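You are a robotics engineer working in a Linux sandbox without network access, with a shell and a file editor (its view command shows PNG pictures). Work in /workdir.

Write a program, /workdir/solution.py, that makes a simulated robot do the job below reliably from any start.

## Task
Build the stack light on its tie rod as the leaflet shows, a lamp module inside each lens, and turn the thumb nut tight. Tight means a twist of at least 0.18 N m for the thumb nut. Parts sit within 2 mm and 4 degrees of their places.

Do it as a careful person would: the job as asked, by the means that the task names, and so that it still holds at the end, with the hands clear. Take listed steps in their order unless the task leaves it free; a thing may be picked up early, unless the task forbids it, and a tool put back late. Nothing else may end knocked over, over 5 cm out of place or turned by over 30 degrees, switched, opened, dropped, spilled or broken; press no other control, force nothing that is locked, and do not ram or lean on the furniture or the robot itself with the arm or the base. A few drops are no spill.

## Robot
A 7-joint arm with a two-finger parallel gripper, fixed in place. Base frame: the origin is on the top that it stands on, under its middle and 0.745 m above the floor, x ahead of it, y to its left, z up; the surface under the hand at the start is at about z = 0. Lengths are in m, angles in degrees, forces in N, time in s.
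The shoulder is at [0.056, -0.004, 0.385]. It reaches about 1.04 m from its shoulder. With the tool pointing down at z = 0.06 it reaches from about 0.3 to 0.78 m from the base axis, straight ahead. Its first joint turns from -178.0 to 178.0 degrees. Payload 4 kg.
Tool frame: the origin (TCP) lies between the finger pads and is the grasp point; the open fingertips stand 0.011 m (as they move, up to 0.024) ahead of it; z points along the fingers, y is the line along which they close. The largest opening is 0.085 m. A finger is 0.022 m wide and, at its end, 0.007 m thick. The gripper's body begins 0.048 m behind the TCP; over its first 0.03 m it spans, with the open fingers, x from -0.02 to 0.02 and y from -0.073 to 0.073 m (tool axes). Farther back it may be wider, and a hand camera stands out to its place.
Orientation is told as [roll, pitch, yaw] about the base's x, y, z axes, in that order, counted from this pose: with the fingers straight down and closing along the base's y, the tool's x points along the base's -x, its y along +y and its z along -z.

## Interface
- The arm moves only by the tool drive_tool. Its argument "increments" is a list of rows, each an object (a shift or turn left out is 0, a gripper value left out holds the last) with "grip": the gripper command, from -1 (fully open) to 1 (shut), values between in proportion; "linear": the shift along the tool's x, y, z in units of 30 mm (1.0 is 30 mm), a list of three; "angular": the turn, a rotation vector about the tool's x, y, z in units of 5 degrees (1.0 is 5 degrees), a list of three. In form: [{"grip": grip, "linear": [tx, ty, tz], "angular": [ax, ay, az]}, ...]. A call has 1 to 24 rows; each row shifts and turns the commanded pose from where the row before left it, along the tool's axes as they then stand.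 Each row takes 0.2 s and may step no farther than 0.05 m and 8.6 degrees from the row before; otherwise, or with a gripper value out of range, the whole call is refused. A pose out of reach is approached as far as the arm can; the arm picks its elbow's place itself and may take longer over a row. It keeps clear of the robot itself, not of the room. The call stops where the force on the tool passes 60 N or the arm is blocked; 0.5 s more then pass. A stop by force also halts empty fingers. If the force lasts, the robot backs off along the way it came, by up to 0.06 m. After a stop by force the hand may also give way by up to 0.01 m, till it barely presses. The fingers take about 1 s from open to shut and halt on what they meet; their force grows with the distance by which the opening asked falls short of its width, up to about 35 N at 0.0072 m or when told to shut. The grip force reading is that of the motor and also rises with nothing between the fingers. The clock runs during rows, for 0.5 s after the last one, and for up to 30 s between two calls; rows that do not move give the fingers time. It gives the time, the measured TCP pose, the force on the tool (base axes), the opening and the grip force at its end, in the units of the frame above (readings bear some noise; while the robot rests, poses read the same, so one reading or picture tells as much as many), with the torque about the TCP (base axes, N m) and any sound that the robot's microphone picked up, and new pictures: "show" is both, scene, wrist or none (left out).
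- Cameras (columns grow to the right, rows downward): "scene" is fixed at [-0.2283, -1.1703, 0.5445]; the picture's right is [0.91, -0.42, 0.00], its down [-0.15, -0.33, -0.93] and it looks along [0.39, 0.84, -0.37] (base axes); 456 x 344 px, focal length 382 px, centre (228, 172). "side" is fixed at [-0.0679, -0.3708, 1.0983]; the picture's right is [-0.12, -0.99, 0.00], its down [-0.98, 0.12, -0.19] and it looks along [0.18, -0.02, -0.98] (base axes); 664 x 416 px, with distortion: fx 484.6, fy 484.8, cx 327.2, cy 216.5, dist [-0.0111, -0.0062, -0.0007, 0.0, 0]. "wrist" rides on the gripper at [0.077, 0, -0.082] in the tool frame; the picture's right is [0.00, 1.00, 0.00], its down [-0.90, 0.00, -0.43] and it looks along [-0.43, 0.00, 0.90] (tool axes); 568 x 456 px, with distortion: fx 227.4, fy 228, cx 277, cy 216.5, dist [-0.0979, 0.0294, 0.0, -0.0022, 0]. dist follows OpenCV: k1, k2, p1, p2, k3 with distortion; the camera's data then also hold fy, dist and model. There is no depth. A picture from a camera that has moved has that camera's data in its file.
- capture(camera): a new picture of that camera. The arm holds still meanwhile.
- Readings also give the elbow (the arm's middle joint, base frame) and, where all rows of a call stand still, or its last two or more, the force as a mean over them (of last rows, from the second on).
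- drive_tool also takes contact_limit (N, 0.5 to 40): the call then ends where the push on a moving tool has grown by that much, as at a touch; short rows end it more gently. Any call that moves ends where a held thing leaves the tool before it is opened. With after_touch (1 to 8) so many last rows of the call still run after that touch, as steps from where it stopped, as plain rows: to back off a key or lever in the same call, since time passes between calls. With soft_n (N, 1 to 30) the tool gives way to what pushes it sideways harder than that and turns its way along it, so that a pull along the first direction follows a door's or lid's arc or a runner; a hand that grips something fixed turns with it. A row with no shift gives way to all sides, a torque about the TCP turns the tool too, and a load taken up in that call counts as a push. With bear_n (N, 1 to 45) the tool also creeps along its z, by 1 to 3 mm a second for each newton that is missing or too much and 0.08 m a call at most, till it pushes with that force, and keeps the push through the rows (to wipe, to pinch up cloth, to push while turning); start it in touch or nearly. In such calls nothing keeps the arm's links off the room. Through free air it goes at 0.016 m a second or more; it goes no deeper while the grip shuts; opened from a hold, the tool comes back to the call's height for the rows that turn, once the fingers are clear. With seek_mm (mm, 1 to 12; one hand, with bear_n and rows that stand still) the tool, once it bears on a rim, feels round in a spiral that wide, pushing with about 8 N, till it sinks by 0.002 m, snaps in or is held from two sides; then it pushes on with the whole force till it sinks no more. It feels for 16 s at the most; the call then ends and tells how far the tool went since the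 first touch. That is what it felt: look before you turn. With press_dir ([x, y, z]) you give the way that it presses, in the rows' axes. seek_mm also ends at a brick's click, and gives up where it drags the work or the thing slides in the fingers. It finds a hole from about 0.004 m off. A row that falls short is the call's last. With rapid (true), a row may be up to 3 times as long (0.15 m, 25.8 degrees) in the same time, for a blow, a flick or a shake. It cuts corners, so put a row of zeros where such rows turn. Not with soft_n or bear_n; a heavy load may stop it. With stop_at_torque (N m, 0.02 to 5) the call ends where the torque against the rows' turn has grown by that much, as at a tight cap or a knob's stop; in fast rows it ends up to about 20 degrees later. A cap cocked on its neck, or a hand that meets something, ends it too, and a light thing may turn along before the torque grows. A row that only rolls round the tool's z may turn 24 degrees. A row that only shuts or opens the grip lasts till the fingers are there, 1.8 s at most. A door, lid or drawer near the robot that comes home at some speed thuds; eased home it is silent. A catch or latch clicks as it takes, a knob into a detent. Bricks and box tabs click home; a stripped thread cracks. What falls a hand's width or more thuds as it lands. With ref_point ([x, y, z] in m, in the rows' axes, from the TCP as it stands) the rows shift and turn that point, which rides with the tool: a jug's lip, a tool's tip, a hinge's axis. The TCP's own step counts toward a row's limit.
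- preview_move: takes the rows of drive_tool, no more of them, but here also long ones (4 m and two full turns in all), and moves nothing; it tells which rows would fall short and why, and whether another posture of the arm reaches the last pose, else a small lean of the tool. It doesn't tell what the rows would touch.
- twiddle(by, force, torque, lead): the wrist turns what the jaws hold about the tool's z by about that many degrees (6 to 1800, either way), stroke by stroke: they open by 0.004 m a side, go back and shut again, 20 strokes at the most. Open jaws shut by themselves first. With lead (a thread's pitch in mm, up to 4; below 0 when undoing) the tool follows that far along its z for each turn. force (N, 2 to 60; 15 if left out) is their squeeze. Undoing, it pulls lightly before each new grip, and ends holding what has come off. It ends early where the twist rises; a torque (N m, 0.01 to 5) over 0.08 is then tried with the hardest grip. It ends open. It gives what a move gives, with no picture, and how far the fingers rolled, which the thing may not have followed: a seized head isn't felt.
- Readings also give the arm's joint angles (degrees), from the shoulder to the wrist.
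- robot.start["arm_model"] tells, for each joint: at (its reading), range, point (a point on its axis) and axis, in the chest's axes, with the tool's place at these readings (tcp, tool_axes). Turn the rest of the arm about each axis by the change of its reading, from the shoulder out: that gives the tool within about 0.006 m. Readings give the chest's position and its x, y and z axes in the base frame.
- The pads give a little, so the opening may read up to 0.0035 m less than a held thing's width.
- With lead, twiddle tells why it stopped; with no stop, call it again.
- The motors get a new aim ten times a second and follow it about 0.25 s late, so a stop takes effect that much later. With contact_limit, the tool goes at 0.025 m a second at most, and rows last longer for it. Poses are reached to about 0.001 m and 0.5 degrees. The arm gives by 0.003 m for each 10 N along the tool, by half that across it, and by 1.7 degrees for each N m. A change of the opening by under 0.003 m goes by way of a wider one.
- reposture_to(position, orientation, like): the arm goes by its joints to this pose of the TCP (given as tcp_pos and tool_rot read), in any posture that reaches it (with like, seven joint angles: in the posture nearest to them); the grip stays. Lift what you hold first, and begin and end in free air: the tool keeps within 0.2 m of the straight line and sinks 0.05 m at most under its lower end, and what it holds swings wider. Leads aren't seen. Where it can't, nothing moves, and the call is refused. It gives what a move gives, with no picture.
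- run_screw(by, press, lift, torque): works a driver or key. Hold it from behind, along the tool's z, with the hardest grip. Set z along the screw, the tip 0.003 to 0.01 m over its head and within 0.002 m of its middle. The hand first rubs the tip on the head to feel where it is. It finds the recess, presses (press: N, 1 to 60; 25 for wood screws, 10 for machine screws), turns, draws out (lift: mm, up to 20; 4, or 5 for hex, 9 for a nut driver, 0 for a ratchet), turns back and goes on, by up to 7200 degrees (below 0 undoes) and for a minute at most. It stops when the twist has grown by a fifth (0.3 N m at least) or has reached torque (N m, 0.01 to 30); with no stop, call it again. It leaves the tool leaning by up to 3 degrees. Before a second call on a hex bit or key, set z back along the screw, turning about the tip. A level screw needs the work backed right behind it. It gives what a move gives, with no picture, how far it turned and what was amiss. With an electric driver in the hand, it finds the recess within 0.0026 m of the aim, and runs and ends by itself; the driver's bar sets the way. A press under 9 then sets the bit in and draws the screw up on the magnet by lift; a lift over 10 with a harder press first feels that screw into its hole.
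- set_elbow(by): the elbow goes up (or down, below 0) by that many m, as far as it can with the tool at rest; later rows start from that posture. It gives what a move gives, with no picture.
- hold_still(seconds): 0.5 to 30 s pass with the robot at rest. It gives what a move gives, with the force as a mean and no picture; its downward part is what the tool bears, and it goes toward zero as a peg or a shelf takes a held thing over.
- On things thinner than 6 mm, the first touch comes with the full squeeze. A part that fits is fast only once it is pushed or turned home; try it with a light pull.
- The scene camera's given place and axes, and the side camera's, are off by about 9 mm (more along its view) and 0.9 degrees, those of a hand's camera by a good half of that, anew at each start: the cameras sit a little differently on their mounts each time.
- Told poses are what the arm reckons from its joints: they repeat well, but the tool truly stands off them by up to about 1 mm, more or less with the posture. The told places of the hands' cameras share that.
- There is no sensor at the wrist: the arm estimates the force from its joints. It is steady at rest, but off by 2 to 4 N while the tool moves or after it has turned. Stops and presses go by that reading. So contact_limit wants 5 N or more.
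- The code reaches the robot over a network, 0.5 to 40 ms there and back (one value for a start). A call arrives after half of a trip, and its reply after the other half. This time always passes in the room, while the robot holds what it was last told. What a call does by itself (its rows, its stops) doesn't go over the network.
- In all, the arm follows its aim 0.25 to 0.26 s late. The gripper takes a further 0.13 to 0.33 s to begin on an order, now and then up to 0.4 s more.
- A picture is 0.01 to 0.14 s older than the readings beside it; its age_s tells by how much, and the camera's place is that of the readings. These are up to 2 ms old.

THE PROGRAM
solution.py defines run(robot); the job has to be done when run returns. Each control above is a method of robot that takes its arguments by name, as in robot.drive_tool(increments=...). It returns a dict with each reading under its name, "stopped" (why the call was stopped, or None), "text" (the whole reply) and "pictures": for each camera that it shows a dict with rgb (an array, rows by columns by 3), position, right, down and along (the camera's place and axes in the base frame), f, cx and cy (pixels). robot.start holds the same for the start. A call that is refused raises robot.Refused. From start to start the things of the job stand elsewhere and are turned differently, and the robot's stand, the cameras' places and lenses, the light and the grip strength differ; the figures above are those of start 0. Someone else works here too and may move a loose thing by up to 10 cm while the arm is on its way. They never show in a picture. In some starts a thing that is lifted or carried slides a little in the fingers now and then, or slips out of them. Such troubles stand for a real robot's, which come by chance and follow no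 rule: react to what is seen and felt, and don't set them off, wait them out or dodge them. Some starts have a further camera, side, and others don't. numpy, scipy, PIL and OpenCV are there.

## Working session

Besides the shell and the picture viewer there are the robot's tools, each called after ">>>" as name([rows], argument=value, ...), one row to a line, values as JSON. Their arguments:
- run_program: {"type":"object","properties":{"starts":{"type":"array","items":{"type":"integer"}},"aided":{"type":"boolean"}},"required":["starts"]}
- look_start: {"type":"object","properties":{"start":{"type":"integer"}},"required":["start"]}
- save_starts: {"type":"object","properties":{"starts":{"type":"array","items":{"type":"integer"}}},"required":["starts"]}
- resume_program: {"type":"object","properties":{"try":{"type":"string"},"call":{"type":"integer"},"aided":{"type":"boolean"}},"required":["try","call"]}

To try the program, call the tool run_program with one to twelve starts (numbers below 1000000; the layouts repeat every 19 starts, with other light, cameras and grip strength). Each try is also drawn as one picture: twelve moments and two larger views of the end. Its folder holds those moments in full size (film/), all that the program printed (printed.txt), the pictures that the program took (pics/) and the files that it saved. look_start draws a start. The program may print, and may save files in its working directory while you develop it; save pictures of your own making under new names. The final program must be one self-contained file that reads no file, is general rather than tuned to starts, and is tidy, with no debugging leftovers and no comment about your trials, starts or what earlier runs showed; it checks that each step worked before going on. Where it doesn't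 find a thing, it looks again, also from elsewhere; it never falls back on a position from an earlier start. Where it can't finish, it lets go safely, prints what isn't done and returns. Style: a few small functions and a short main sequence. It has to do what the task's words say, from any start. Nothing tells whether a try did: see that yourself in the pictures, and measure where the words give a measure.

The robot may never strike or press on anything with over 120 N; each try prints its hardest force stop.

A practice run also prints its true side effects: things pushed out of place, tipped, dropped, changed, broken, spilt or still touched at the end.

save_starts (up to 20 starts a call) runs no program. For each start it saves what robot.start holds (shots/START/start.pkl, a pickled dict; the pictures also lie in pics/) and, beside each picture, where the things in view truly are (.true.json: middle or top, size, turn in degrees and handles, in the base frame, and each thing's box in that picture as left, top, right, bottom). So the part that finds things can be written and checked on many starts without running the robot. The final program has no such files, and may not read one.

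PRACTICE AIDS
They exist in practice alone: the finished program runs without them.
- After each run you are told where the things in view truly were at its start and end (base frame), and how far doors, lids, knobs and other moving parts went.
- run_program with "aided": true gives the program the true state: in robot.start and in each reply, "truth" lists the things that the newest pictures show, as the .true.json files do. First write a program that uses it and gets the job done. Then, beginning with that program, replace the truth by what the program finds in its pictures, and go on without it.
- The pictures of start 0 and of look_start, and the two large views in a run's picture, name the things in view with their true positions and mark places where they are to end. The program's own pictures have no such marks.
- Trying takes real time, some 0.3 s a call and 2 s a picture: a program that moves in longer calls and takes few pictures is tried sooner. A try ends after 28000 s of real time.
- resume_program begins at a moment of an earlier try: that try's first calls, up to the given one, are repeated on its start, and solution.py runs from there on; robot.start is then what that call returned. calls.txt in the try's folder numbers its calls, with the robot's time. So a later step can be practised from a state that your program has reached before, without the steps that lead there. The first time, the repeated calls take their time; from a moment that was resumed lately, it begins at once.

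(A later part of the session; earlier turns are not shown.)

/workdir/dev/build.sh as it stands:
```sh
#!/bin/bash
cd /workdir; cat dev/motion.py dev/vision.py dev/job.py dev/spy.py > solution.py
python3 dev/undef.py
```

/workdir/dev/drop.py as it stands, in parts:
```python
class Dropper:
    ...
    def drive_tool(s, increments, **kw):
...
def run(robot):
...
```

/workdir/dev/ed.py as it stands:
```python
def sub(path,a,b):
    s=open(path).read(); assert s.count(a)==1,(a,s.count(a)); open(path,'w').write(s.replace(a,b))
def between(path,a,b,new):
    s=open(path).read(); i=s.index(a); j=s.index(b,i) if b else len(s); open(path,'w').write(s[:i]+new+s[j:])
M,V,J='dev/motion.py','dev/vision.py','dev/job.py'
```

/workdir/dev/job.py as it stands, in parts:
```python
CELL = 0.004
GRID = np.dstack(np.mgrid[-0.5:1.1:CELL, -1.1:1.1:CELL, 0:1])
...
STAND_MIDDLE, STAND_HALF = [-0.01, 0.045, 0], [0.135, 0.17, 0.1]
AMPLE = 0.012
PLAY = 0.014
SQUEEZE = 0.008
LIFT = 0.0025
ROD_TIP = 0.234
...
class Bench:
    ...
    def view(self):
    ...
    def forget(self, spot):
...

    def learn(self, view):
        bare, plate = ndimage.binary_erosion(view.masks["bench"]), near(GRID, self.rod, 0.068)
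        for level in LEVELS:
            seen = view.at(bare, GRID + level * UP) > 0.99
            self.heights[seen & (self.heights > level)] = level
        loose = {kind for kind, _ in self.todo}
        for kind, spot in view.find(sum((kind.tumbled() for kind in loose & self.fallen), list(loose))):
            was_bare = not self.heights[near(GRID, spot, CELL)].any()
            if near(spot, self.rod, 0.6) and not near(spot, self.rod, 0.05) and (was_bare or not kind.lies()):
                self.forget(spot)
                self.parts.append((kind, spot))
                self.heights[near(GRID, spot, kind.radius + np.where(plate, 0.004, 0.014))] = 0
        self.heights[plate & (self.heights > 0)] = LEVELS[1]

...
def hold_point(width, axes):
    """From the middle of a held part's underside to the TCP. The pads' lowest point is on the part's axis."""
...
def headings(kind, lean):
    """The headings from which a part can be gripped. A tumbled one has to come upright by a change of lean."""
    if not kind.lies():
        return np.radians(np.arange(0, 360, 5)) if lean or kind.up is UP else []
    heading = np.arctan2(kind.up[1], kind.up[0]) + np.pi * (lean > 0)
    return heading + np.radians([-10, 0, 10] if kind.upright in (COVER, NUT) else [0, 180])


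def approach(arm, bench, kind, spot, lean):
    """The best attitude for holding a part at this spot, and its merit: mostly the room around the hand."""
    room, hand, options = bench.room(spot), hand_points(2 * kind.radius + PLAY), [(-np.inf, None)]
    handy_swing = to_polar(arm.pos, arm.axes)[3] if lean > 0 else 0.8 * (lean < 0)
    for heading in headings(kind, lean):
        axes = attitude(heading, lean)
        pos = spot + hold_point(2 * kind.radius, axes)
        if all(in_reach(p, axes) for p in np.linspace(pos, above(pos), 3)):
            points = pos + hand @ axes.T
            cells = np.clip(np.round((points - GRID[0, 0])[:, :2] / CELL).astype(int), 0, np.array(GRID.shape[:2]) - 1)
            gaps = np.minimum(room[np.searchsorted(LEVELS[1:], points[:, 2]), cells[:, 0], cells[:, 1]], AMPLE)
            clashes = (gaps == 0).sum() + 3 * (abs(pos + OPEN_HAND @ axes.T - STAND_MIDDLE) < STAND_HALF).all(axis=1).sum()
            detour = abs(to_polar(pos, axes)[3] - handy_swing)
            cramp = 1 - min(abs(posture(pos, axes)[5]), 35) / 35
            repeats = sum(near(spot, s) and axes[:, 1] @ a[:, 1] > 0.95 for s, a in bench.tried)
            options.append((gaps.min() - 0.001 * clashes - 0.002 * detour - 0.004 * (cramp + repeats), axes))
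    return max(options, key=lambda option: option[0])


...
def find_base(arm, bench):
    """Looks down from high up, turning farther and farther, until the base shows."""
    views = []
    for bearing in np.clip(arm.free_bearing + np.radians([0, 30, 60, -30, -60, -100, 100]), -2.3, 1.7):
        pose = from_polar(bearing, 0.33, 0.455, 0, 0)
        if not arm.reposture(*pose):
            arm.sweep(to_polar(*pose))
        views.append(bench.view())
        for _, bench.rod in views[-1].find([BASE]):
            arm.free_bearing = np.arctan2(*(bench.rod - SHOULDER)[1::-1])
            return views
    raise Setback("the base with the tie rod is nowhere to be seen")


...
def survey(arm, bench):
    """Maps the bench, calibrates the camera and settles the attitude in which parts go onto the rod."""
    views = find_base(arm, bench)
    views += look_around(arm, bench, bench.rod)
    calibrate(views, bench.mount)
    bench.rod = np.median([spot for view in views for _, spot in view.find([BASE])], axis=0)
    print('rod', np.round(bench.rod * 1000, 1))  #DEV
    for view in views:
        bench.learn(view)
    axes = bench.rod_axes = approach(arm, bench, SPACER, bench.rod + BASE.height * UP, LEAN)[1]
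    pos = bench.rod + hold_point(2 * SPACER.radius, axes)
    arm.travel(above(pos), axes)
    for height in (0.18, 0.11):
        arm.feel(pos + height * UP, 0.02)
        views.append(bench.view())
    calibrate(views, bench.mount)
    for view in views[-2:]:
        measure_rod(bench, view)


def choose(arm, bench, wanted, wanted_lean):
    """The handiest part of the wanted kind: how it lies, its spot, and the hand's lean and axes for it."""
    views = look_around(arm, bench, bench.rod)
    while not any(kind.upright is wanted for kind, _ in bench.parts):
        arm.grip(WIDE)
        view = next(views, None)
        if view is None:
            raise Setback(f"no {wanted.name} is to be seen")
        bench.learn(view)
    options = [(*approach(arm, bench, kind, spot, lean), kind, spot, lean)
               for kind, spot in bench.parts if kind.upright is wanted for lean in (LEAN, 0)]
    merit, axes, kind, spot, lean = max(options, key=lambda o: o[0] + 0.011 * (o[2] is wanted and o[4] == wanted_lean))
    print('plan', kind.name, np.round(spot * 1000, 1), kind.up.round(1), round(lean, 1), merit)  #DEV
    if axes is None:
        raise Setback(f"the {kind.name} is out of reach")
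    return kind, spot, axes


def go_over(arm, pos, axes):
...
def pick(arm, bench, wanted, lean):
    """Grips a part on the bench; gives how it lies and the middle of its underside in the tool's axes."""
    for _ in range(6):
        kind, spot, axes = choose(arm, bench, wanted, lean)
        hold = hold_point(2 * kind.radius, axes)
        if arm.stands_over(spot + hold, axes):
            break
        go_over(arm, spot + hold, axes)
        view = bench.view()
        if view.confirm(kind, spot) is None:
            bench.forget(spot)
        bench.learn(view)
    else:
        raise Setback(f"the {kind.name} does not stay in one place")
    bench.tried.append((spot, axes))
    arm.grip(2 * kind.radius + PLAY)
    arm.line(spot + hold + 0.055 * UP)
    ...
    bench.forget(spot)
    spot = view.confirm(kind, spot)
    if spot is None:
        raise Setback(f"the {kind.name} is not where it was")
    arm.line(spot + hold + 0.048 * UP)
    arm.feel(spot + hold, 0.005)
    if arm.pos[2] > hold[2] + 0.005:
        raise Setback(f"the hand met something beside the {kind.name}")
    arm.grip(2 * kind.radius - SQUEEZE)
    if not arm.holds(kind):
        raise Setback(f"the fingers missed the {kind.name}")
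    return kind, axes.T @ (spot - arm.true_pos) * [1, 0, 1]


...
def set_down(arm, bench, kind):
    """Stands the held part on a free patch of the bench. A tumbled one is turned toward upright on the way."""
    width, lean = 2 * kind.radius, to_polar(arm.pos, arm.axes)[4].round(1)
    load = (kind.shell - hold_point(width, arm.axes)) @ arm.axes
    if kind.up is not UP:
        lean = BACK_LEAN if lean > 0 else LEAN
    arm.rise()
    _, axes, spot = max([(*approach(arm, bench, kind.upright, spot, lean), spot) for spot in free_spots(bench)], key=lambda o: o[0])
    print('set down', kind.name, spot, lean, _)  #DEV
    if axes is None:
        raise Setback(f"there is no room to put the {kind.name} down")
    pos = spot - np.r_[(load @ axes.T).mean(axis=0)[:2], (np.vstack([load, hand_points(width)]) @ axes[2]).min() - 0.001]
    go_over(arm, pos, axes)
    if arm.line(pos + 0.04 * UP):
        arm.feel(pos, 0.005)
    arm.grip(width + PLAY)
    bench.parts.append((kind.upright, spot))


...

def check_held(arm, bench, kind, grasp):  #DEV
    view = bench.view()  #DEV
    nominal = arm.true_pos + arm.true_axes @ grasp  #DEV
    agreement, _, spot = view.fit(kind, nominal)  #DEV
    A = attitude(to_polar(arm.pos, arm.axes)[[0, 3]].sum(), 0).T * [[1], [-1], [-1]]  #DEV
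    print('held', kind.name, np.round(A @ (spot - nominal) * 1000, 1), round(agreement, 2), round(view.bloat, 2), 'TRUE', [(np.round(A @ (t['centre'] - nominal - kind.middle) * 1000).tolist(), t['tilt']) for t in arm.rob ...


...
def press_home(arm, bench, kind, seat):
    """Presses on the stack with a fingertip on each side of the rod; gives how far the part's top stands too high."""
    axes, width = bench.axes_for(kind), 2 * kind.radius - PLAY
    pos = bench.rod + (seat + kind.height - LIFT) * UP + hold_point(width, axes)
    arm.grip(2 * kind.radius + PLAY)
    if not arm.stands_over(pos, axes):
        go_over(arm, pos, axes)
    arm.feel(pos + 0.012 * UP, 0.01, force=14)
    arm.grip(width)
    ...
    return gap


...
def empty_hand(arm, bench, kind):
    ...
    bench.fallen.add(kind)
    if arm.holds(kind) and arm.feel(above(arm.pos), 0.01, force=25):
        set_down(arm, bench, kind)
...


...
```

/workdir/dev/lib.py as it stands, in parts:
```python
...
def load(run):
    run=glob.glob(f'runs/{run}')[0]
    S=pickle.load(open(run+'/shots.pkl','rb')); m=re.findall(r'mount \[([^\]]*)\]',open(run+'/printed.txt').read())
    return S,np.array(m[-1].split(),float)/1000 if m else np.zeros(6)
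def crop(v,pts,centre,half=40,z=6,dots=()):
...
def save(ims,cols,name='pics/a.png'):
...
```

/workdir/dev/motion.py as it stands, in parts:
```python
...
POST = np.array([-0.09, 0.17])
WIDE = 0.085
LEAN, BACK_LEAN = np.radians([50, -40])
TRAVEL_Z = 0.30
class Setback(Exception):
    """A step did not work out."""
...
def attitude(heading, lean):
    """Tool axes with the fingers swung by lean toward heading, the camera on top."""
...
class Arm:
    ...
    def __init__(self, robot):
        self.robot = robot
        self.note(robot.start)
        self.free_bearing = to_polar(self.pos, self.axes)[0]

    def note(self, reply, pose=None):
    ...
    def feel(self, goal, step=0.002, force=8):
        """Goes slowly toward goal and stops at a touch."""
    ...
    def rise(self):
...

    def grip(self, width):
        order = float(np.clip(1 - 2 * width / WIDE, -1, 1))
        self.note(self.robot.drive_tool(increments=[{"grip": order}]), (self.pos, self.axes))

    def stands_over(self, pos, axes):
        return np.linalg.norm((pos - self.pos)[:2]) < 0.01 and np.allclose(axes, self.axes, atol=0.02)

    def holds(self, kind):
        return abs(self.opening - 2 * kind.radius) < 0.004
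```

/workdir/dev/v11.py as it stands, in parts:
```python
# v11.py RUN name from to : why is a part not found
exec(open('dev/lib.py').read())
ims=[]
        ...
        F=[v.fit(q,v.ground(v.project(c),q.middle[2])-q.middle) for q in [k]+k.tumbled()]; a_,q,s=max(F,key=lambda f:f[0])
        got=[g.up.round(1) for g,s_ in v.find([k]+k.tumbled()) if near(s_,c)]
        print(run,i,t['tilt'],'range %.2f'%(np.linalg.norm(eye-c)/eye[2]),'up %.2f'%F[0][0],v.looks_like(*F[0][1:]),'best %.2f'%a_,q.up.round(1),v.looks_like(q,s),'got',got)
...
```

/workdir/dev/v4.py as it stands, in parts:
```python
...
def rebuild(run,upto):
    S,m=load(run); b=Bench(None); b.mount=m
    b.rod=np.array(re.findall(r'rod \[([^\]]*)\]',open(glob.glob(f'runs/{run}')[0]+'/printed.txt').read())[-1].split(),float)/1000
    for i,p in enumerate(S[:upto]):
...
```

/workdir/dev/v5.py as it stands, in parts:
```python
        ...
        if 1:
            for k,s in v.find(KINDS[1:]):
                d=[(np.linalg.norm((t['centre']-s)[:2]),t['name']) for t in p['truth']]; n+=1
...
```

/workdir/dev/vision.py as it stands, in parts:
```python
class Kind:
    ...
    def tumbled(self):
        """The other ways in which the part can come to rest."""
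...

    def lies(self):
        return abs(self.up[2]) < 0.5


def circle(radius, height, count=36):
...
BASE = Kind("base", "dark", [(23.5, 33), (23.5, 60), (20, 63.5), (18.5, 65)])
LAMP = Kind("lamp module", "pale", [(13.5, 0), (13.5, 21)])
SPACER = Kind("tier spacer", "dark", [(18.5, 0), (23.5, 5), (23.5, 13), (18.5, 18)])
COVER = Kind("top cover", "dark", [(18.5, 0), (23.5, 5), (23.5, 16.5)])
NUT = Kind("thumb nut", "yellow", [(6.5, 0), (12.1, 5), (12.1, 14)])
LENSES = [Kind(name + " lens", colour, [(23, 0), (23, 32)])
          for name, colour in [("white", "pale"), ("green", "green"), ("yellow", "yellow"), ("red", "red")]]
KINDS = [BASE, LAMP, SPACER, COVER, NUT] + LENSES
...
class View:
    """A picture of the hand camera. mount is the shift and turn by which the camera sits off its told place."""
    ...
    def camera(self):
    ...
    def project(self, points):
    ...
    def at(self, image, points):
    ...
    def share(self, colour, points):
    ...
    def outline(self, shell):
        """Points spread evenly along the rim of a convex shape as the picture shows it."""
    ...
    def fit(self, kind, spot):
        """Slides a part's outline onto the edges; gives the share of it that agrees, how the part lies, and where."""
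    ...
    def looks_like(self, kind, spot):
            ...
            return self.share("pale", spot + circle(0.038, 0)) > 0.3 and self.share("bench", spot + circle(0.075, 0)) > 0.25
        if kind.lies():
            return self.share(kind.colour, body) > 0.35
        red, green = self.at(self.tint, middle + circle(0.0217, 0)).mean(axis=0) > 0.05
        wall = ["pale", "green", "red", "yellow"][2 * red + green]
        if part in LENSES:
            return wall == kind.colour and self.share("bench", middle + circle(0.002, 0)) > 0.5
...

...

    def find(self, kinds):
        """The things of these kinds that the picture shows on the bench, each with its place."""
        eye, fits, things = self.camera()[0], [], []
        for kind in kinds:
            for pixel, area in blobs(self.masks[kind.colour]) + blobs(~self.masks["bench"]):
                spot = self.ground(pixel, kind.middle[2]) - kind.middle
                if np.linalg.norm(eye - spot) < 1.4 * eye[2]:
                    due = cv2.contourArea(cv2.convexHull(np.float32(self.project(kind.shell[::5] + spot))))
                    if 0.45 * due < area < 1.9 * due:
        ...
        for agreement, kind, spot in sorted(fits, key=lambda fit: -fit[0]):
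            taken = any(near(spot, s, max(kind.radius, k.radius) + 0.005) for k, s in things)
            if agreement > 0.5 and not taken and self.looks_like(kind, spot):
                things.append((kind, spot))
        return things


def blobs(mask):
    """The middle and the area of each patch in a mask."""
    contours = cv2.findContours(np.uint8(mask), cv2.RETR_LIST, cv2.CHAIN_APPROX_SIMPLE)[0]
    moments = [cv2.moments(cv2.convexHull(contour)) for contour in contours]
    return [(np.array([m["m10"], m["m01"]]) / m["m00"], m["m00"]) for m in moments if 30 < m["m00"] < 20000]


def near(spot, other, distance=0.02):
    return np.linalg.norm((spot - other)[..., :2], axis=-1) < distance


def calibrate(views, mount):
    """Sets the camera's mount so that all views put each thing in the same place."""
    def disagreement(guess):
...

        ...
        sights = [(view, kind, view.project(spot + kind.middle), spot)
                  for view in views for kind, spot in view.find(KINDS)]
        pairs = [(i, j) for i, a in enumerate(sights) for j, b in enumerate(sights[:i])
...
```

View /workdir/pics/a.png

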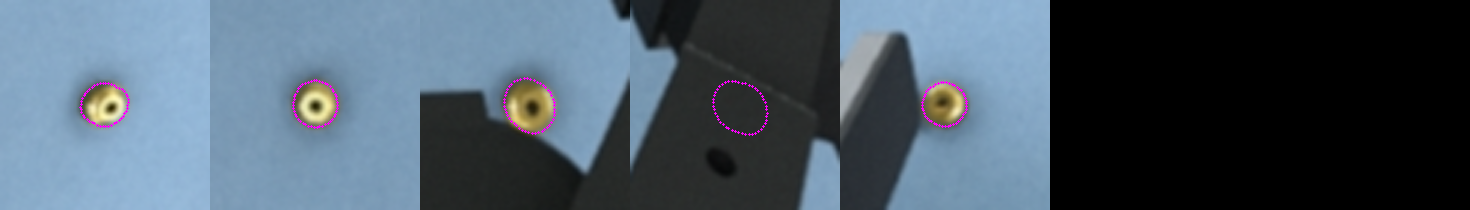

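```bash
cd /workdir && python3 - <<'E'
exec(open('dev/ed.py').read())
between(V,"def blobs(","def near(",'''def blobs(mask):
    """The middle and the area of each patch in a mask, and of each round lobe of a patch."""
    contours = cv2.findContours(np.uint8(mask), cv2.RETR_LIST, cv2.CHAIN_APPROX_SIMPLE)[0]
    moments = [cv2.moments(cv2.convexHull(contour)) for contour in contours]
    found = [(np.array([m["m10"], m["m01"]]) / m["m00"], m["m00"]) for m in moments if 30 < m["m00"] < 20000]
    depth = ndimage.gaussian_filter(ndimage.distance_transform_edt(cv2.medianBlur(np.uint8(mask), 9)), 1)
    for row, column in np.argwhere((depth == ndimage.maximum_filter(depth, 5)) & (depth > 4)):
        if all(np.linalg.norm(pixel - [column, row]) > 3 for pixel, _ in found):
            found.append((np.array([column, row]), 4 * (depth[row, column] + 1)**2))
    return found


''')
sub(V,'''        eye, fits, things = self.camera()[0], [], []
        for kind in kinds:
            for pixel, area in blobs(self.masks[kind.colour]) + blobs(~self.masks["bench"]):
''','''        eye, fits, things = self.camera()[0], [], []
        patches = {colour: blobs(self.masks[colour]) for colour in {kind.colour for kind in kinds}}
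        silhouettes = blobs(~self.masks["bench"])
        for kind in kinds:
            for pixel, area in patches[kind.colour] + silhouettes:
''')
sub(V,"    def find(self, kinds):","    def find(self, kinds, least=0.5):")
sub(V,"if agreement > 0.5 and not taken","if agreement > least and not taken")
sub(V,'''        if kind.lies():
            return self.share(kind.colour, body) > 0.35
        red, green = self.at(self.tint, middle + circle(0.0217, 0)).mean(axis=0) > 0.05
        wall = ["pale", "green", "red", "yellow"][2 * red + green]
''','''        red, green = self.at(self.tint, body if kind.lies() else middle + circle(0.0217, 0)).mean(axis=0) > 0.05
        wall = ["pale", "green", "red", "yellow"][2 * red + green]
        if kind.lies():
            plain = self.share(kind.colour, body)
            return plain > 0.85 and wall == kind.colour if part in LENSES else plain > 0.55
''')
sub(V,'''    def lies(self):''','''    def width(self, axes):
        return np.ptp(self.shell @ axes[:, 1])

    def lies(self):''')
E
cat > dev/v12.py <<'E'
# v12.py RUNGLOB stride: misses and false finds with all variants, by agreement
exec(open('dev/lib.py').read())
import collections
from multiprocessing import Pool
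T={k:k.tumbled() for k in KINDS[1:]}
def cls(k,tilt): return 'lying' if 80<tilt<100 else 'tilted' if 10<tilt<170 else 'inv' if tilt>90 and k in (NUT,COVER) else 'up'
def job(run):
    S,m=load(run[5:]); out=[]; txt=open(run+'/printed.txt').read()
    for i,p in enumerate(S):
        if p['tcp_pos'][2]<.29 or not p['truth'] or 'check_held' in p['tag'] or i%int(sys.argv[2]): continue
        v=View(p,m); eye=v.camera()[0]; tr=[(k,np.array(t['centre']),cls(k,t['tilt'])) for t in p['truth'] for k in KINDS if k.name==t['name'] and -.1<t['centre'][2]<.04]
        rod=np.array(re.findall(r'rod \[([^\]]*)\]',txt)[-1].split(),float)/1000
        kinds=[k for k in KINDS[1:] if k is not SPACER or not any(c=='inv' for _,_,c in tr)]
        got=[(g,s,v.fit(g,s)[0]) for g,s in v.find(kinds+(sum((T[k] for k in kinds if k is not COVER or not any(q is SPACER for q,_,_ in tr)),[]) if len(sys.argv)<4 else []),0.3) if near(s,rod,.6) and not near(s,rod,.05)]
        for k,c,cl in tr:
            if np.linalg.norm(eye-c)<1.35*eye[2] and v.project(c)[1]<250 and v.project(c).min()>20:
                a=[a for g,s,a in got if near(s,c) and g.upright is k]; out.append(('true',k.name,cl,'none' if not a else 'hi' if a[0]>.5 else 'lo',None))
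        for g,s,a in got:
            gc='lying' if g.lies() else 'up' if g.up[2]>0 else 'inv'
            if not any(near(s,c,.012) and g.upright is k and cl in (gc,'tilted') for k,c,cl in tr):
                try: im=crop(v,v.outline(g.shell+s),s+g.middle,30,3); cv2.putText(im,'%s %s %.2f'%(g.name[:6],gc,a),(2,12),0,.45,(255,255,0))
                except Exception: im=None
                out.append(('false',g.name,gc,'hi' if a>.5 else 'lo',im))
    return out
R=sum(Pool(2).map(job,sorted(glob.glob('runs/'+sys.argv[1]))),[])
D=collections.defaultdict(collections.Counter)
for r in R: D[r[:3]][r[3]]+=1
for k in sorted(D): print(*k,dict(D[k]))
ims=[r[4] for r in R if r[4] is not None and r[4].shape==(180,180,3)]
if ims: save(ims[::len(ims)//40+1],8)
E
time OMP_NUM_THREADS=1 timeout 570 python3 dev/v12.py '035*' 6
```

```text
false lamp module lying {'hi': 56, 'lo': 145}
false thumb nut inv {'lo': 3, 'hi': 2}
false thumb nut lying {'hi': 9, 'lo': 13}
false tier spacer lying {'hi': 2, 'lo': 39}
false tier spacer up {'lo': 7}
false top cover lying {'lo': 18, 'hi': 3}
false top cover up {'hi': 10}
false white lens lying {'lo': 11, 'hi': 2}
false white lens up {'lo': 1}
true green lens up {'hi': 19, 'none': 7}
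true lamp module lying {'hi': 19}
true lamp module up {'hi': 54, 'none': 4}
true red lens up {'hi': 33, 'none': 5}
true thumb nut lying {'hi': 1}
true thumb nut up {'hi': 25}
true tier spacer up {'hi': 60, 'none': 3}
true top cover lying {'hi': 2}
true top cover up {'hi': 26}
true white lens tilted {'lo': 5, 'none': 14}
true white lens up {'hi': 9}
true yellow lens up {'hi': 22}
real	4m23.228s
user	7m41.753s
sys	0m0.739s
```

View /workdir/pics/a.png

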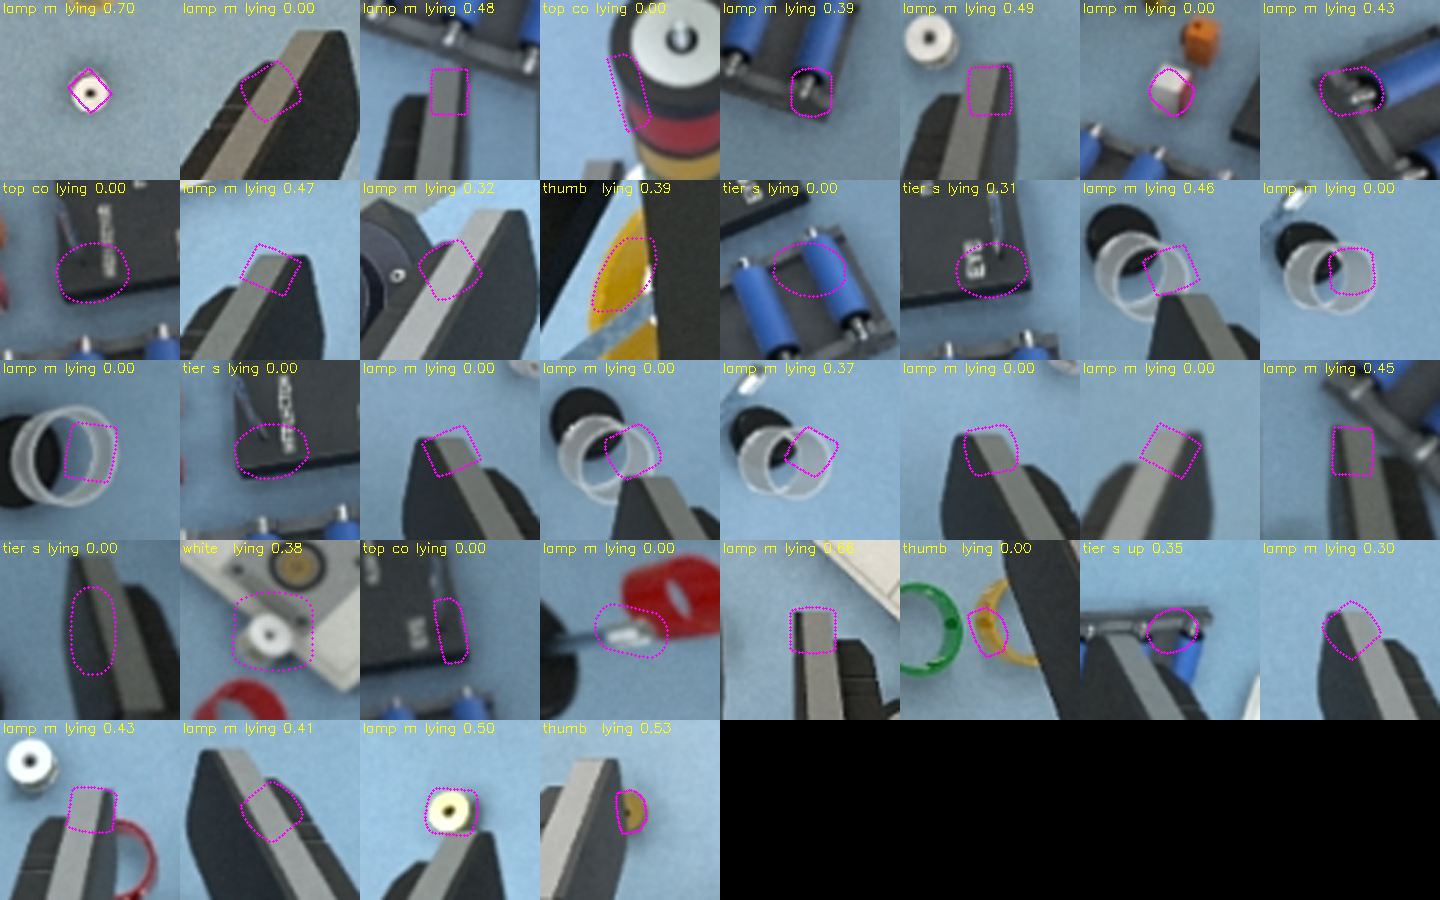

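```bash
cd /workdir && python3 - <<'E'
exec(open('dev/ed.py').read())
sub(V,'''            plain = self.share(kind.colour, body)
            return plain > 0.85 and wall == kind.colour if part in LENSES else plain > 0.55
''','''            plain, diodes = self.share(kind.colour, body), (self.at(self.tint, body).min(axis=1) > 0.14).mean()
            return (plain > 0.85 and wall == kind.colour) if part in LENSES else (plain > 0.55 and (diodes > 0.03 or part is not LAMP))
''')
sub(V,'''"""The things of these kinds that the picture shows on the bench, each with its place."""''','''"""The fits of all things of these kinds that the picture shows on the bench."""''')
sub(V,"+ 0.005) for k, s in things)","+ 0.005) for _, k, s in things)")
sub(V,"things.append((kind, spot))","things.append((agreement, kind, spot))")
sub(V,"for view in views for kind, spot in view.find(KINDS)]","for view in views for _, kind, spot in view.find(KINDS)]")
sub(J,"for _, bench.rod in views[-1].find([BASE]):","for _, _, bench.rod in views[-1].find([BASE]):")
sub(J,"for _, spot in view.find([BASE])]","for _, _, spot in view.find([BASE])]")
between(J,"        for kind, spot in view.find(sum(","                self.forget(spot)",'''        for agreement, kind, spot in view.find(sum((k.tumbled() for k in loose & self.fallen), list(loose)), least=0.3):
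            least = 0.5 + 0.2 * kind.lies() - 0.2 * self.may_have_landed(kind, spot)
            if agreement > least and near(spot, self.rod, 0.6) and not near(spot, self.rod, 0.05):
''')
sub(J,'''    def learn(self, view):
''','''    def may_have_landed(self, kind, spot):
        taken = any(near(spot, s) and k.upright is not kind.upright for k, s in self.parts)
        return kind.upright in self.fallen and not taken and not self.heights[near(GRID, spot, CELL)].any()

    def learn(self, view):
''')
# width per heading
sub(J,'''    return heading + np.radians([-10, 0, 10] if kind.upright in (COVER, NUT) else [0, 180])''','''    return heading + np.radians([0, 90, 180, 270])''')
sub(J,'''    """The headings from which a part can be gripped. A tumbled one has to come upright by a change of lean."""''','''    """The headings from which a part can be gripped."""''')
sub(J," + np.pi * (lean > 0)\n","\n")
sub(J,"        pos = spot + hold_point(2 * kind.radius, axes)\n        if all","        pos = spot + hold_point(kind.width(axes), axes)\n        if all")
sub(J,'''            options.append((gaps.min() - 0.001 * clashes - 0.002 * detour - 0.004 * (cramp + repeats), axes))
''','''            regrips = kind.lies() and not rights(kind, heading, lean)
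            options.append((gaps.min() - 0.001 * clashes - 0.002 * detour - 0.004 * (cramp + repeats) - 0.011 * regrips, axes))
''')
sub(J,'''def approach(''','''def rights(kind, heading, lean):
    """Whether a lying part, gripped so, comes upright when the hand tips as it does in set_down."""
    along = kind.up @ attitude(heading, 0)[:, 0] * (-1 if lean else 1)
    return along > 0.5 or (along < -0.5 and kind.upright not in (COVER, NUT))


def approach(''')
sub(J,'''    if axes is None:
        raise Setback(f"the {kind.name} is out of reach")
''','''    if merit < HOPELESS:
        bench.forget(spot)
        raise Setback(f"the {kind.name} is out of reach")
''')
sub(J,"AMPLE = 0.012\n","AMPLE, HOPELESS = 0.012, -0.15\n")
sub(J,'''        hold = hold_point(2 * kind.radius, axes)
        if arm.stands_over(spot + hold, axes):
            break
        go_over(arm, spot + hold, axes)
        view''','''        hold = hold_point(kind.width(axes), axes)
        settled = arm.stands_over(spot + hold, axes, 0.3)
        go_over(arm, spot + hold, axes)
        if settled:
            break
        view''')
sub(J,'''    arm.grip(2 * kind.radius - SQUEEZE)
    if not arm.holds(kind):
''','''    arm.grip(kind.width(axes) - SQUEEZE)
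    if not arm.holds():
''')
sub(J,"    width, lean = 2 * kind.radius, to_polar","    width, lean = kind.width(arm.axes), to_polar")
sub(J,"    arm.rise()\n    _, axes, spot = max(","    _, axes, spot = max(")
sub(J,"        if not arm.holds(kind):","        if not arm.holds():")
sub(J,"    if arm.holds(kind) and arm.feel","    if arm.holds() and arm.feel")
sub(J,"    if not arm.stands_over(pos, axes):\n        go_over(arm, pos, axes)\n    arm.feel(pos + 0.012","    if not arm.stands_over(pos, axes, 0.02):\n        go_over(arm, pos, axes)\n    arm.feel(pos + 0.012")
sub(J,"SQUEEZE = 0.008\n","")
sub(M,"WIDE = 0.085\n","WIDE, SQUEEZE = 0.085, 0.008\n")
sub(M,"        self.robot = robot\n","        self.robot, self.asked_opening = robot, WIDE\n")
between(M,"    def grip(",None,'''    def grip(self, width):
        self.asked_opening = width
        order = float(np.clip(1 - 2 * width / WIDE, -1, 1))
        self.note(self.robot.drive_tool(increments=[{"grip": order}]), (self.pos, self.axes))

    def holds(self):
        return abs(self.opening - self.asked_opening - SQUEEZE) < 0.004

    def stands_over(self, pos, axes, turn):
        return np.linalg.norm((pos - self.pos)[:2]) < 0.012 and np.allclose(axes, self.axes, atol=turn)
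''')
sub('dev/v12.py',"[(g,s,v.fit(g,s)[0]) for g,s in v.find","[(g,s,a) for a,g,s in v.find")
sub('dev/v12.py',"if near(s,rod,.6) and","if near(s,rod,.6) and (a>.5 or not g.lies()) and")
sub('dev/v5.py',"for k,s in v.find","for _,k,s in v.find")
sub('dev/v11.py',"for g,s_ in v.find([k]+k.tumbled())","for _,g,s_ in v.find([k]+k.tumbled(),.3)")
E
dev/build.sh; python3 dev/v11.py 035_start29,lamp,71,78 035_start27,lamp,67,74 | grep -v 'range [2-9]'; cp pics/a.png pics/b.png; time OMP_NUM_THREADS=1 timeout 500 python3 dev/v12.py '035*' 7
```

```text
unused set()
035_start29 71 0 range 0.98 up 0.75 True best 0.75 [0. 0. 1.] True got [array([0., 0., 1.])]
035_start29 72 0 range 1.03 up 0.00 False best 0.19 [-0.3  1.   0. ] False got []
035_start29 73 0 range 0.99 up 0.67 True best 0.67 [0. 0. 1.] True got [array([0., 0., 1.])]
035_start29 74 0 range 1.02 up 0.68 True best 0.68 [0. 0. 1.] True got []
035_start29 75 0 range 1.06 up 0.64 True best 0.64 [0. 0. 1.] True got []
035_start29 76 0 range 1.08 up 0.00 False best 0.00 [0. 0. 1.] False got []
035_start29 77 0 range 1.10 up 0.00 False best 0.00 [0. 0. 1.] False got []
035_start27 67 180 range 1.04 up 0.60 True best 0.60 [0. 0. 1.] True got []
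035_start27 68 180 range 1.19 up 0.52 True best 0.52 [0. 0. 1.] True got []
035_start27 69 180 range 1.35 up 0.13 False best 0.15 [0.9 0.5 0. ] False got []
035_start27 70 180 range 1.46 up 0.48 True best 0.49 [0.7 0.7 0. ] False got []
035_start27 71 180 range 1.42 up 0.00 False best 0.00 [0. 0. 1.] False got []
035_start27 72 180 range 1.14 up 0.16 True best 0.21 [-1.   0.1  0. ] False got []
035_start27 73 180 range 1.18 up 0.53 True best 0.53 [0. 0. 1.] True got []
false thumb nut inv {'lo': 2}
false thumb nut lying {'hi': 16}
false tier spacer lying {'hi': 2}
false tier spacer up {'lo': 7, 'hi': 1}
false top cover inv {'lo': 1}
false top cover lying {'hi': 4}
false top cover up {'hi': 5}
false white lens lying {'hi': 3}
true green lens up {'hi': 20, 'none': 6}
true lamp module lying {'hi': 13, 'none': 1}
true lamp module up {'hi': 53, 'none': 5}
true red lens up {'hi': 30, 'none': 8}
true thumb nut inv {'hi': 1}
true thumb nut lying {'hi': 2}
true thumb nut up {'hi': 28}
true tier spacer up {'hi': 60, 'none': 1}
true top cover lying {'hi': 2}
true top cover up {'hi': 25}
true white lens tilted {'none': 9, 'lo': 4}
true white lens up {'hi': 13}
true yellow lens up {'hi': 22, 'none': 1}
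real	3m52.755s
user	6m50.749s
sys	0m0.764s
```

View /workdir/pics/a.png

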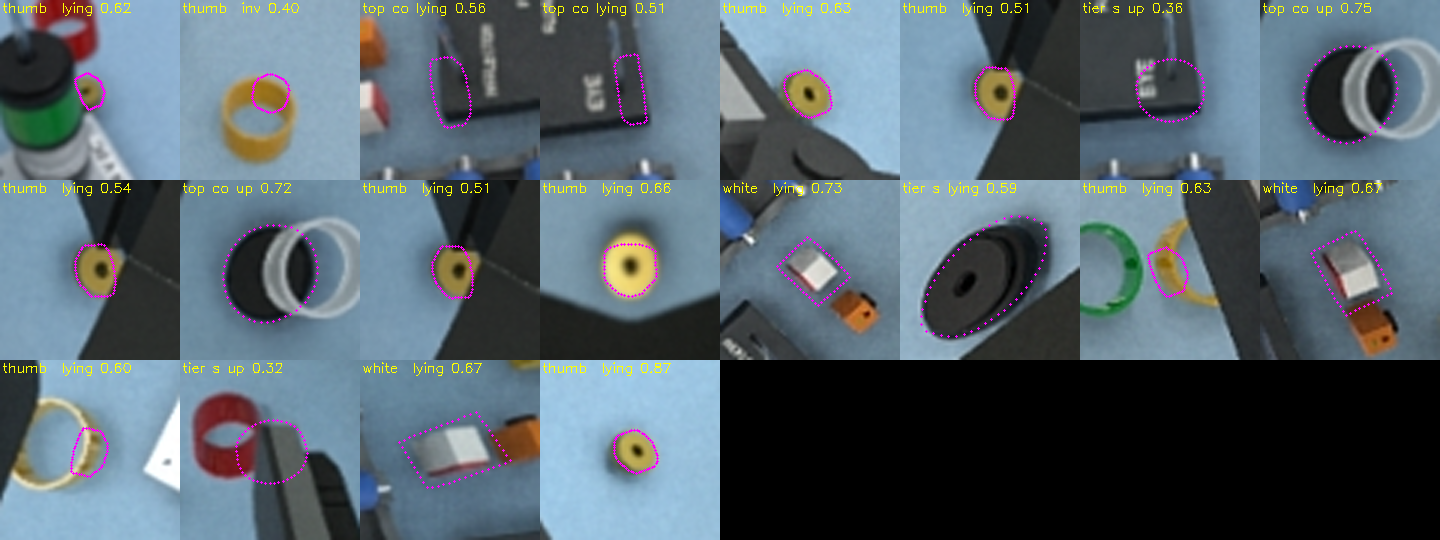

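View /workdir/pics/b.png

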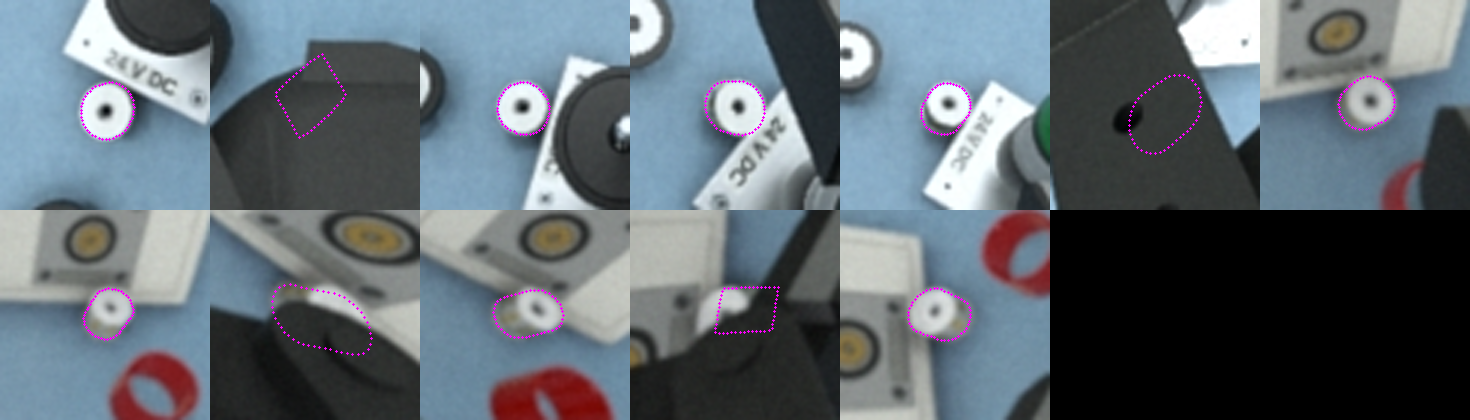

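```bash
cd /workdir && wc -l dev/*.py solution.py && cat dev/build.sh && cat dev/motion.py
```

```text
    20 dev/b1.py
    17 dev/b2.py
     5 dev/cam.py
    81 dev/common.py
    27 dev/crops.py
    32 dev/drop.py
    11 dev/drops.py
     5 dev/ed.py
    30 dev/exp1.py
    14 dev/exp2.py
    17 dev/exp3.py
    12 dev/h1.py
   388 dev/job.py
    17 dev/lib.py
    44 dev/m1.py
    30 dev/m2.py
    12 dev/mont.py
   167 dev/motion.py
    41 dev/res.py
    38 dev/res_nut.py
    33 dev/spy.py
    12 dev/sum.py
     9 dev/t.py
    12 dev/undef.py
    26 dev/v1.py
    10 dev/v10.py
    16 dev/v11.py
    30 dev/v12.py
    23 dev/v2.py
    20 dev/v3.py
    20 dev/v4.py
    24 dev/v5.py
    23 dev/v6.py
    23 dev/v7.py
    28 dev/v8.py
    17 dev/v9.py
   228 dev/vision.py
   816 solution.py
  2378 total
#!/bin/bash
cd /workdir; cat dev/motion.py dev/vision.py dev/job.py dev/spy.py > solution.py
python3 dev/undef.py
import copy
import re

import cv2
import numpy as np
from scipy import ndimage
from scipy.optimize import least_squares
from scipy.spatial.transform import Rotation

UP = np.array([0.0, 0.0, 1.0])
TOOL_DOWN = np.diag([-1.0, 1.0, -1.0])
SHOULDER = np.array([0.06, 0.0, 0.385])
UPPER_ARM, FOREARM, HAND = 0.4208, 0.3143, 0.3095
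POST = np.array([-0.09, 0.17])
WIDE, SQUEEZE = 0.085, 0.008
LEAN, BACK_LEAN = np.radians([50, -40])
TRAVEL_Z = 0.30


class Setback(Exception):
    """A step did not work out."""


def wrap(angle):
    return (angle + np.pi) % (2 * np.pi) - np.pi


def attitude(heading, lean):
    """Tool axes with the fingers swung by lean toward heading, the camera on top."""
    return Rotation.from_euler("ZY", [heading, -lean]).as_matrix() @ np.diag([1.0, -1.0, -1.0])


def to_polar(pos, axes):
    """The wrist's bearing and radius, the TCP's height, the hand's heading from that bearing, and its lean."""
    wrist = pos - HAND * axes[:, 2] - SHOULDER
    bearing = np.arctan2(wrist[1], wrist[0])
    heading = np.arctan2(axes[0, 1], -axes[1, 1])
    lean = np.arctan2(axes[2, 0], -axes[2, 2])
    return np.array([bearing, np.hypot(*wrist[:2]), pos[2], wrap(heading - bearing), lean])


def from_polar(bearing, radius, height, swing, lean):
    axes = attitude(bearing + swing, lean)
    wrist = SHOULDER[:2] + [radius * np.cos(bearing), radius * np.sin(bearing)]
    return np.r_[wrist + HAND * axes[:2, 2], height], axes


def posture(pos, axes):
    """Joint angles in degrees that reach a pose with the elbow up."""
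    bearing, radius, _, _, lean = to_polar(pos, axes)
    height = pos[2] + HAND * np.cos(lean) - SHOULDER[2]
    bend = np.arccos(np.clip((radius**2 + height**2 - UPPER_ARM**2 - FOREARM**2) / (2 * UPPER_ARM * FOREARM), -1, 1))
    stoop = np.arctan2(radius, height) - np.arctan2(FOREARM * np.sin(bend), UPPER_ARM + FOREARM * np.cos(bend))
    side = 1 if lean < 0.1 and stoop + bend < np.pi - lean else -1
    m = side * Rotation.from_euler("ZY", [bearing, stoop + bend]).as_matrix().T @ axes
    return np.degrees([bearing, stoop, 0, bend, -np.arctan2(m[1, 2], m[0, 2]),
                       side * np.arccos(np.clip(side * m[2, 2], -1, 1)), np.arctan2(m[2, 1], m[2, 0])])


def in_reach(pos, axes):
    """Whether the arm takes this pose away from its joint limits, its wrist's dead centre and the post."""
    joints = abs(posture(pos, axes))
    wrist = pos - HAND * axes[:, 2]
    links = np.vstack([np.linspace(SHOULDER, wrist, 12), np.linspace(wrist, pos, 6)])
    return ((joints < [150, 110, 1, 138, 177, 110, 172]).all() and joints[3] > 25 and (joints[5] > 14 or axes[2, 0] < 0.1)
            and np.linalg.norm(links[:, :2] - POST, axis=1).min() > 0.125)


def fingertip(width):
    """How far the fingertips stand ahead of the TCP at this opening."""
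    return np.sqrt(0.05715**2 - (width / 2 - 0.0055)**2) - 0.033


class Arm:
    """Moves by absolute poses; pos and axes are the commanded pose, true_pos and true_axes the measured one."""

    def __init__(self, robot):
        self.robot, self.asked_opening = robot, WIDE
        self.note(robot.start)
        self.free_bearing = to_polar(self.pos, self.axes)[0]

    def note(self, reply, pose=None):
        self.reply, self.opening = reply, reply["opening"]
        self.true_pos = np.array(reply["tcp_pos"])
        self.true_axes = Rotation.from_euler("xyz", reply["tool_rot"], degrees=True).as_matrix() @ TOOL_DOWN
        arrived = pose is not None and not reply["stopped"] and np.linalg.norm(pose[0] - self.true_pos) < 0.008
        self.pos, self.axes = pose if arrived else (self.true_pos, self.true_axes)
        return arrived

    def follow(self, poses, **options):
        """Drives through the poses and tells whether it got to the last one."""
        rows = []
        for (pos, axes), (next_pos, next_axes) in zip([(self.pos, self.axes)] + poses, poses):
            turn = Rotation.from_matrix(axes.T @ next_axes).as_rotvec(degrees=True)
            rows.append({"linear": (axes.T @ (next_pos - pos) / 0.03).tolist(), "angular": (turn / 5).tolist()})
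        return all(self.note(self.robot.drive_tool(increments=rows[i:i + 24], **options), poses[i:i + 24][-1])
                   for i in range(0, len(rows), 24))

    def line(self, goal, step=0.035, **options):
        """Goes straight to goal without turning."""
        begin, axes, length = self.pos, self.axes, np.linalg.norm(goal - self.pos)
        arrived = self.follow([(pos, axes) for pos in np.linspace(begin, goal, int(length / step) + 2)[1:]], **options)
        if not arrived and options and length > 0:
            way = (goal - begin) / length
            self.pos, self.axes = begin + way * (way @ (self.true_pos - begin)), axes
        return arrived

    def feel(self, goal, step=0.002, force=8):
        """Goes slowly toward goal and stops at a touch."""
        return self.line(goal, step, contact_limit=force)

    def seek(self, point):
        """Bears down and feels round until the held part sinks, then straightens the hand about that point of the tool."""
        axes = self.axes
        self.note(self.robot.drive_tool(increments=[{}] * 2, bear_n=8, seek_mm=5, press_dir=(-axes[2]).tolist()))
        self.follow([(self.pos + (self.axes - axes) @ point + 0.001 * UP, axes)])

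    def roll(self, swing, height, steps=13, **options):
        """Turns the upright hand on the spot until it heads that many degrees from the arm's bearing."""
        bearing, _, _, begin, _ = to_polar(self.pos, self.axes)
        headings = bearing + np.linspace(begin, np.radians(swing), steps)
        self.follow([(np.r_[self.pos[:2], height], attitude(heading, 0)) for heading in headings], **options)

    def rise(self):
        return self.pos[2] > TRAVEL_Z - 0.005 or self.line(np.r_[self.pos[:2], TRAVEL_Z])

    def reposture(self, pos, axes):
        angles = Rotation.from_matrix(axes @ TOOL_DOWN).as_euler("xyz", degrees=True)
        try:
            return self.note(self.robot.reposture_to(position=pos.tolist(), orientation=angles.tolist(),
                                                     like=posture(pos, axes).tolist()), (pos, axes))
        except self.robot.Refused:
            return False

    def sweep(self, end):
        """Goes evenly to a polar pose, setting the elbow upright on the way."""
        begin = to_polar(self.pos, self.axes)
        for stop in np.linspace(begin, end, int(abs(end - begin)[3] / 0.7) + 2)[1:]:
            bearing, radius, height, swing, lean = stop - begin
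            way = np.linalg.norm([bearing * max(begin[1], stop[1]), radius, height])
            way += HAND * (max(abs(bearing + swing), abs(swing)) + 1.3 * abs(lean))
            arrived = self.follow([from_polar(*p) for p in np.linspace(begin, stop, int(way / 0.04) + 2)[1:]])
            if self.reply["stopped"] or not (self.reposture(*from_polar(*stop)) or arrived):
                return False
            begin = stop
        return True

    def travel(self, pos, axes):
        """Crosses the bench to a high pose. The hand changes sides or lean tucked in, facing free room."""
        arrived = self.rise()
        begin, end = to_polar(self.pos, self.axes), to_polar(pos, axes)
        stops = [end]
        if abs(begin[4] - end[4]) > 0.1 or (end[4] > 0.1 and begin[3] * end[3] < -0.01):
            stops[:0] = [np.array([self.free_bearing, max(0.3, 0.25 - HAND * np.sin(lean)), TRAVEL_Z, 0, lean])
                         for lean in ([begin[4], end[4]] if abs(begin[4] - end[4]) > 0.1 else [end[4]])]
        return arrived and all(self.sweep(stop) for stop in stops)

    def grip(self, width):
        self.asked_opening = width
        order = float(np.clip(1 - 2 * width / WIDE, -1, 1))
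        self.note(self.robot.drive_tool(increments=[{"grip": order}]), (self.pos, self.axes))

    def holds(self):
        return abs(self.opening - self.asked_opening - SQUEEZE) < 0.004

    def stands_over(self, pos, axes, turn):
        return np.linalg.norm((pos - self.pos)[:2]) < 0.012 and np.allclose(axes, self.axes, atol=turn)
```

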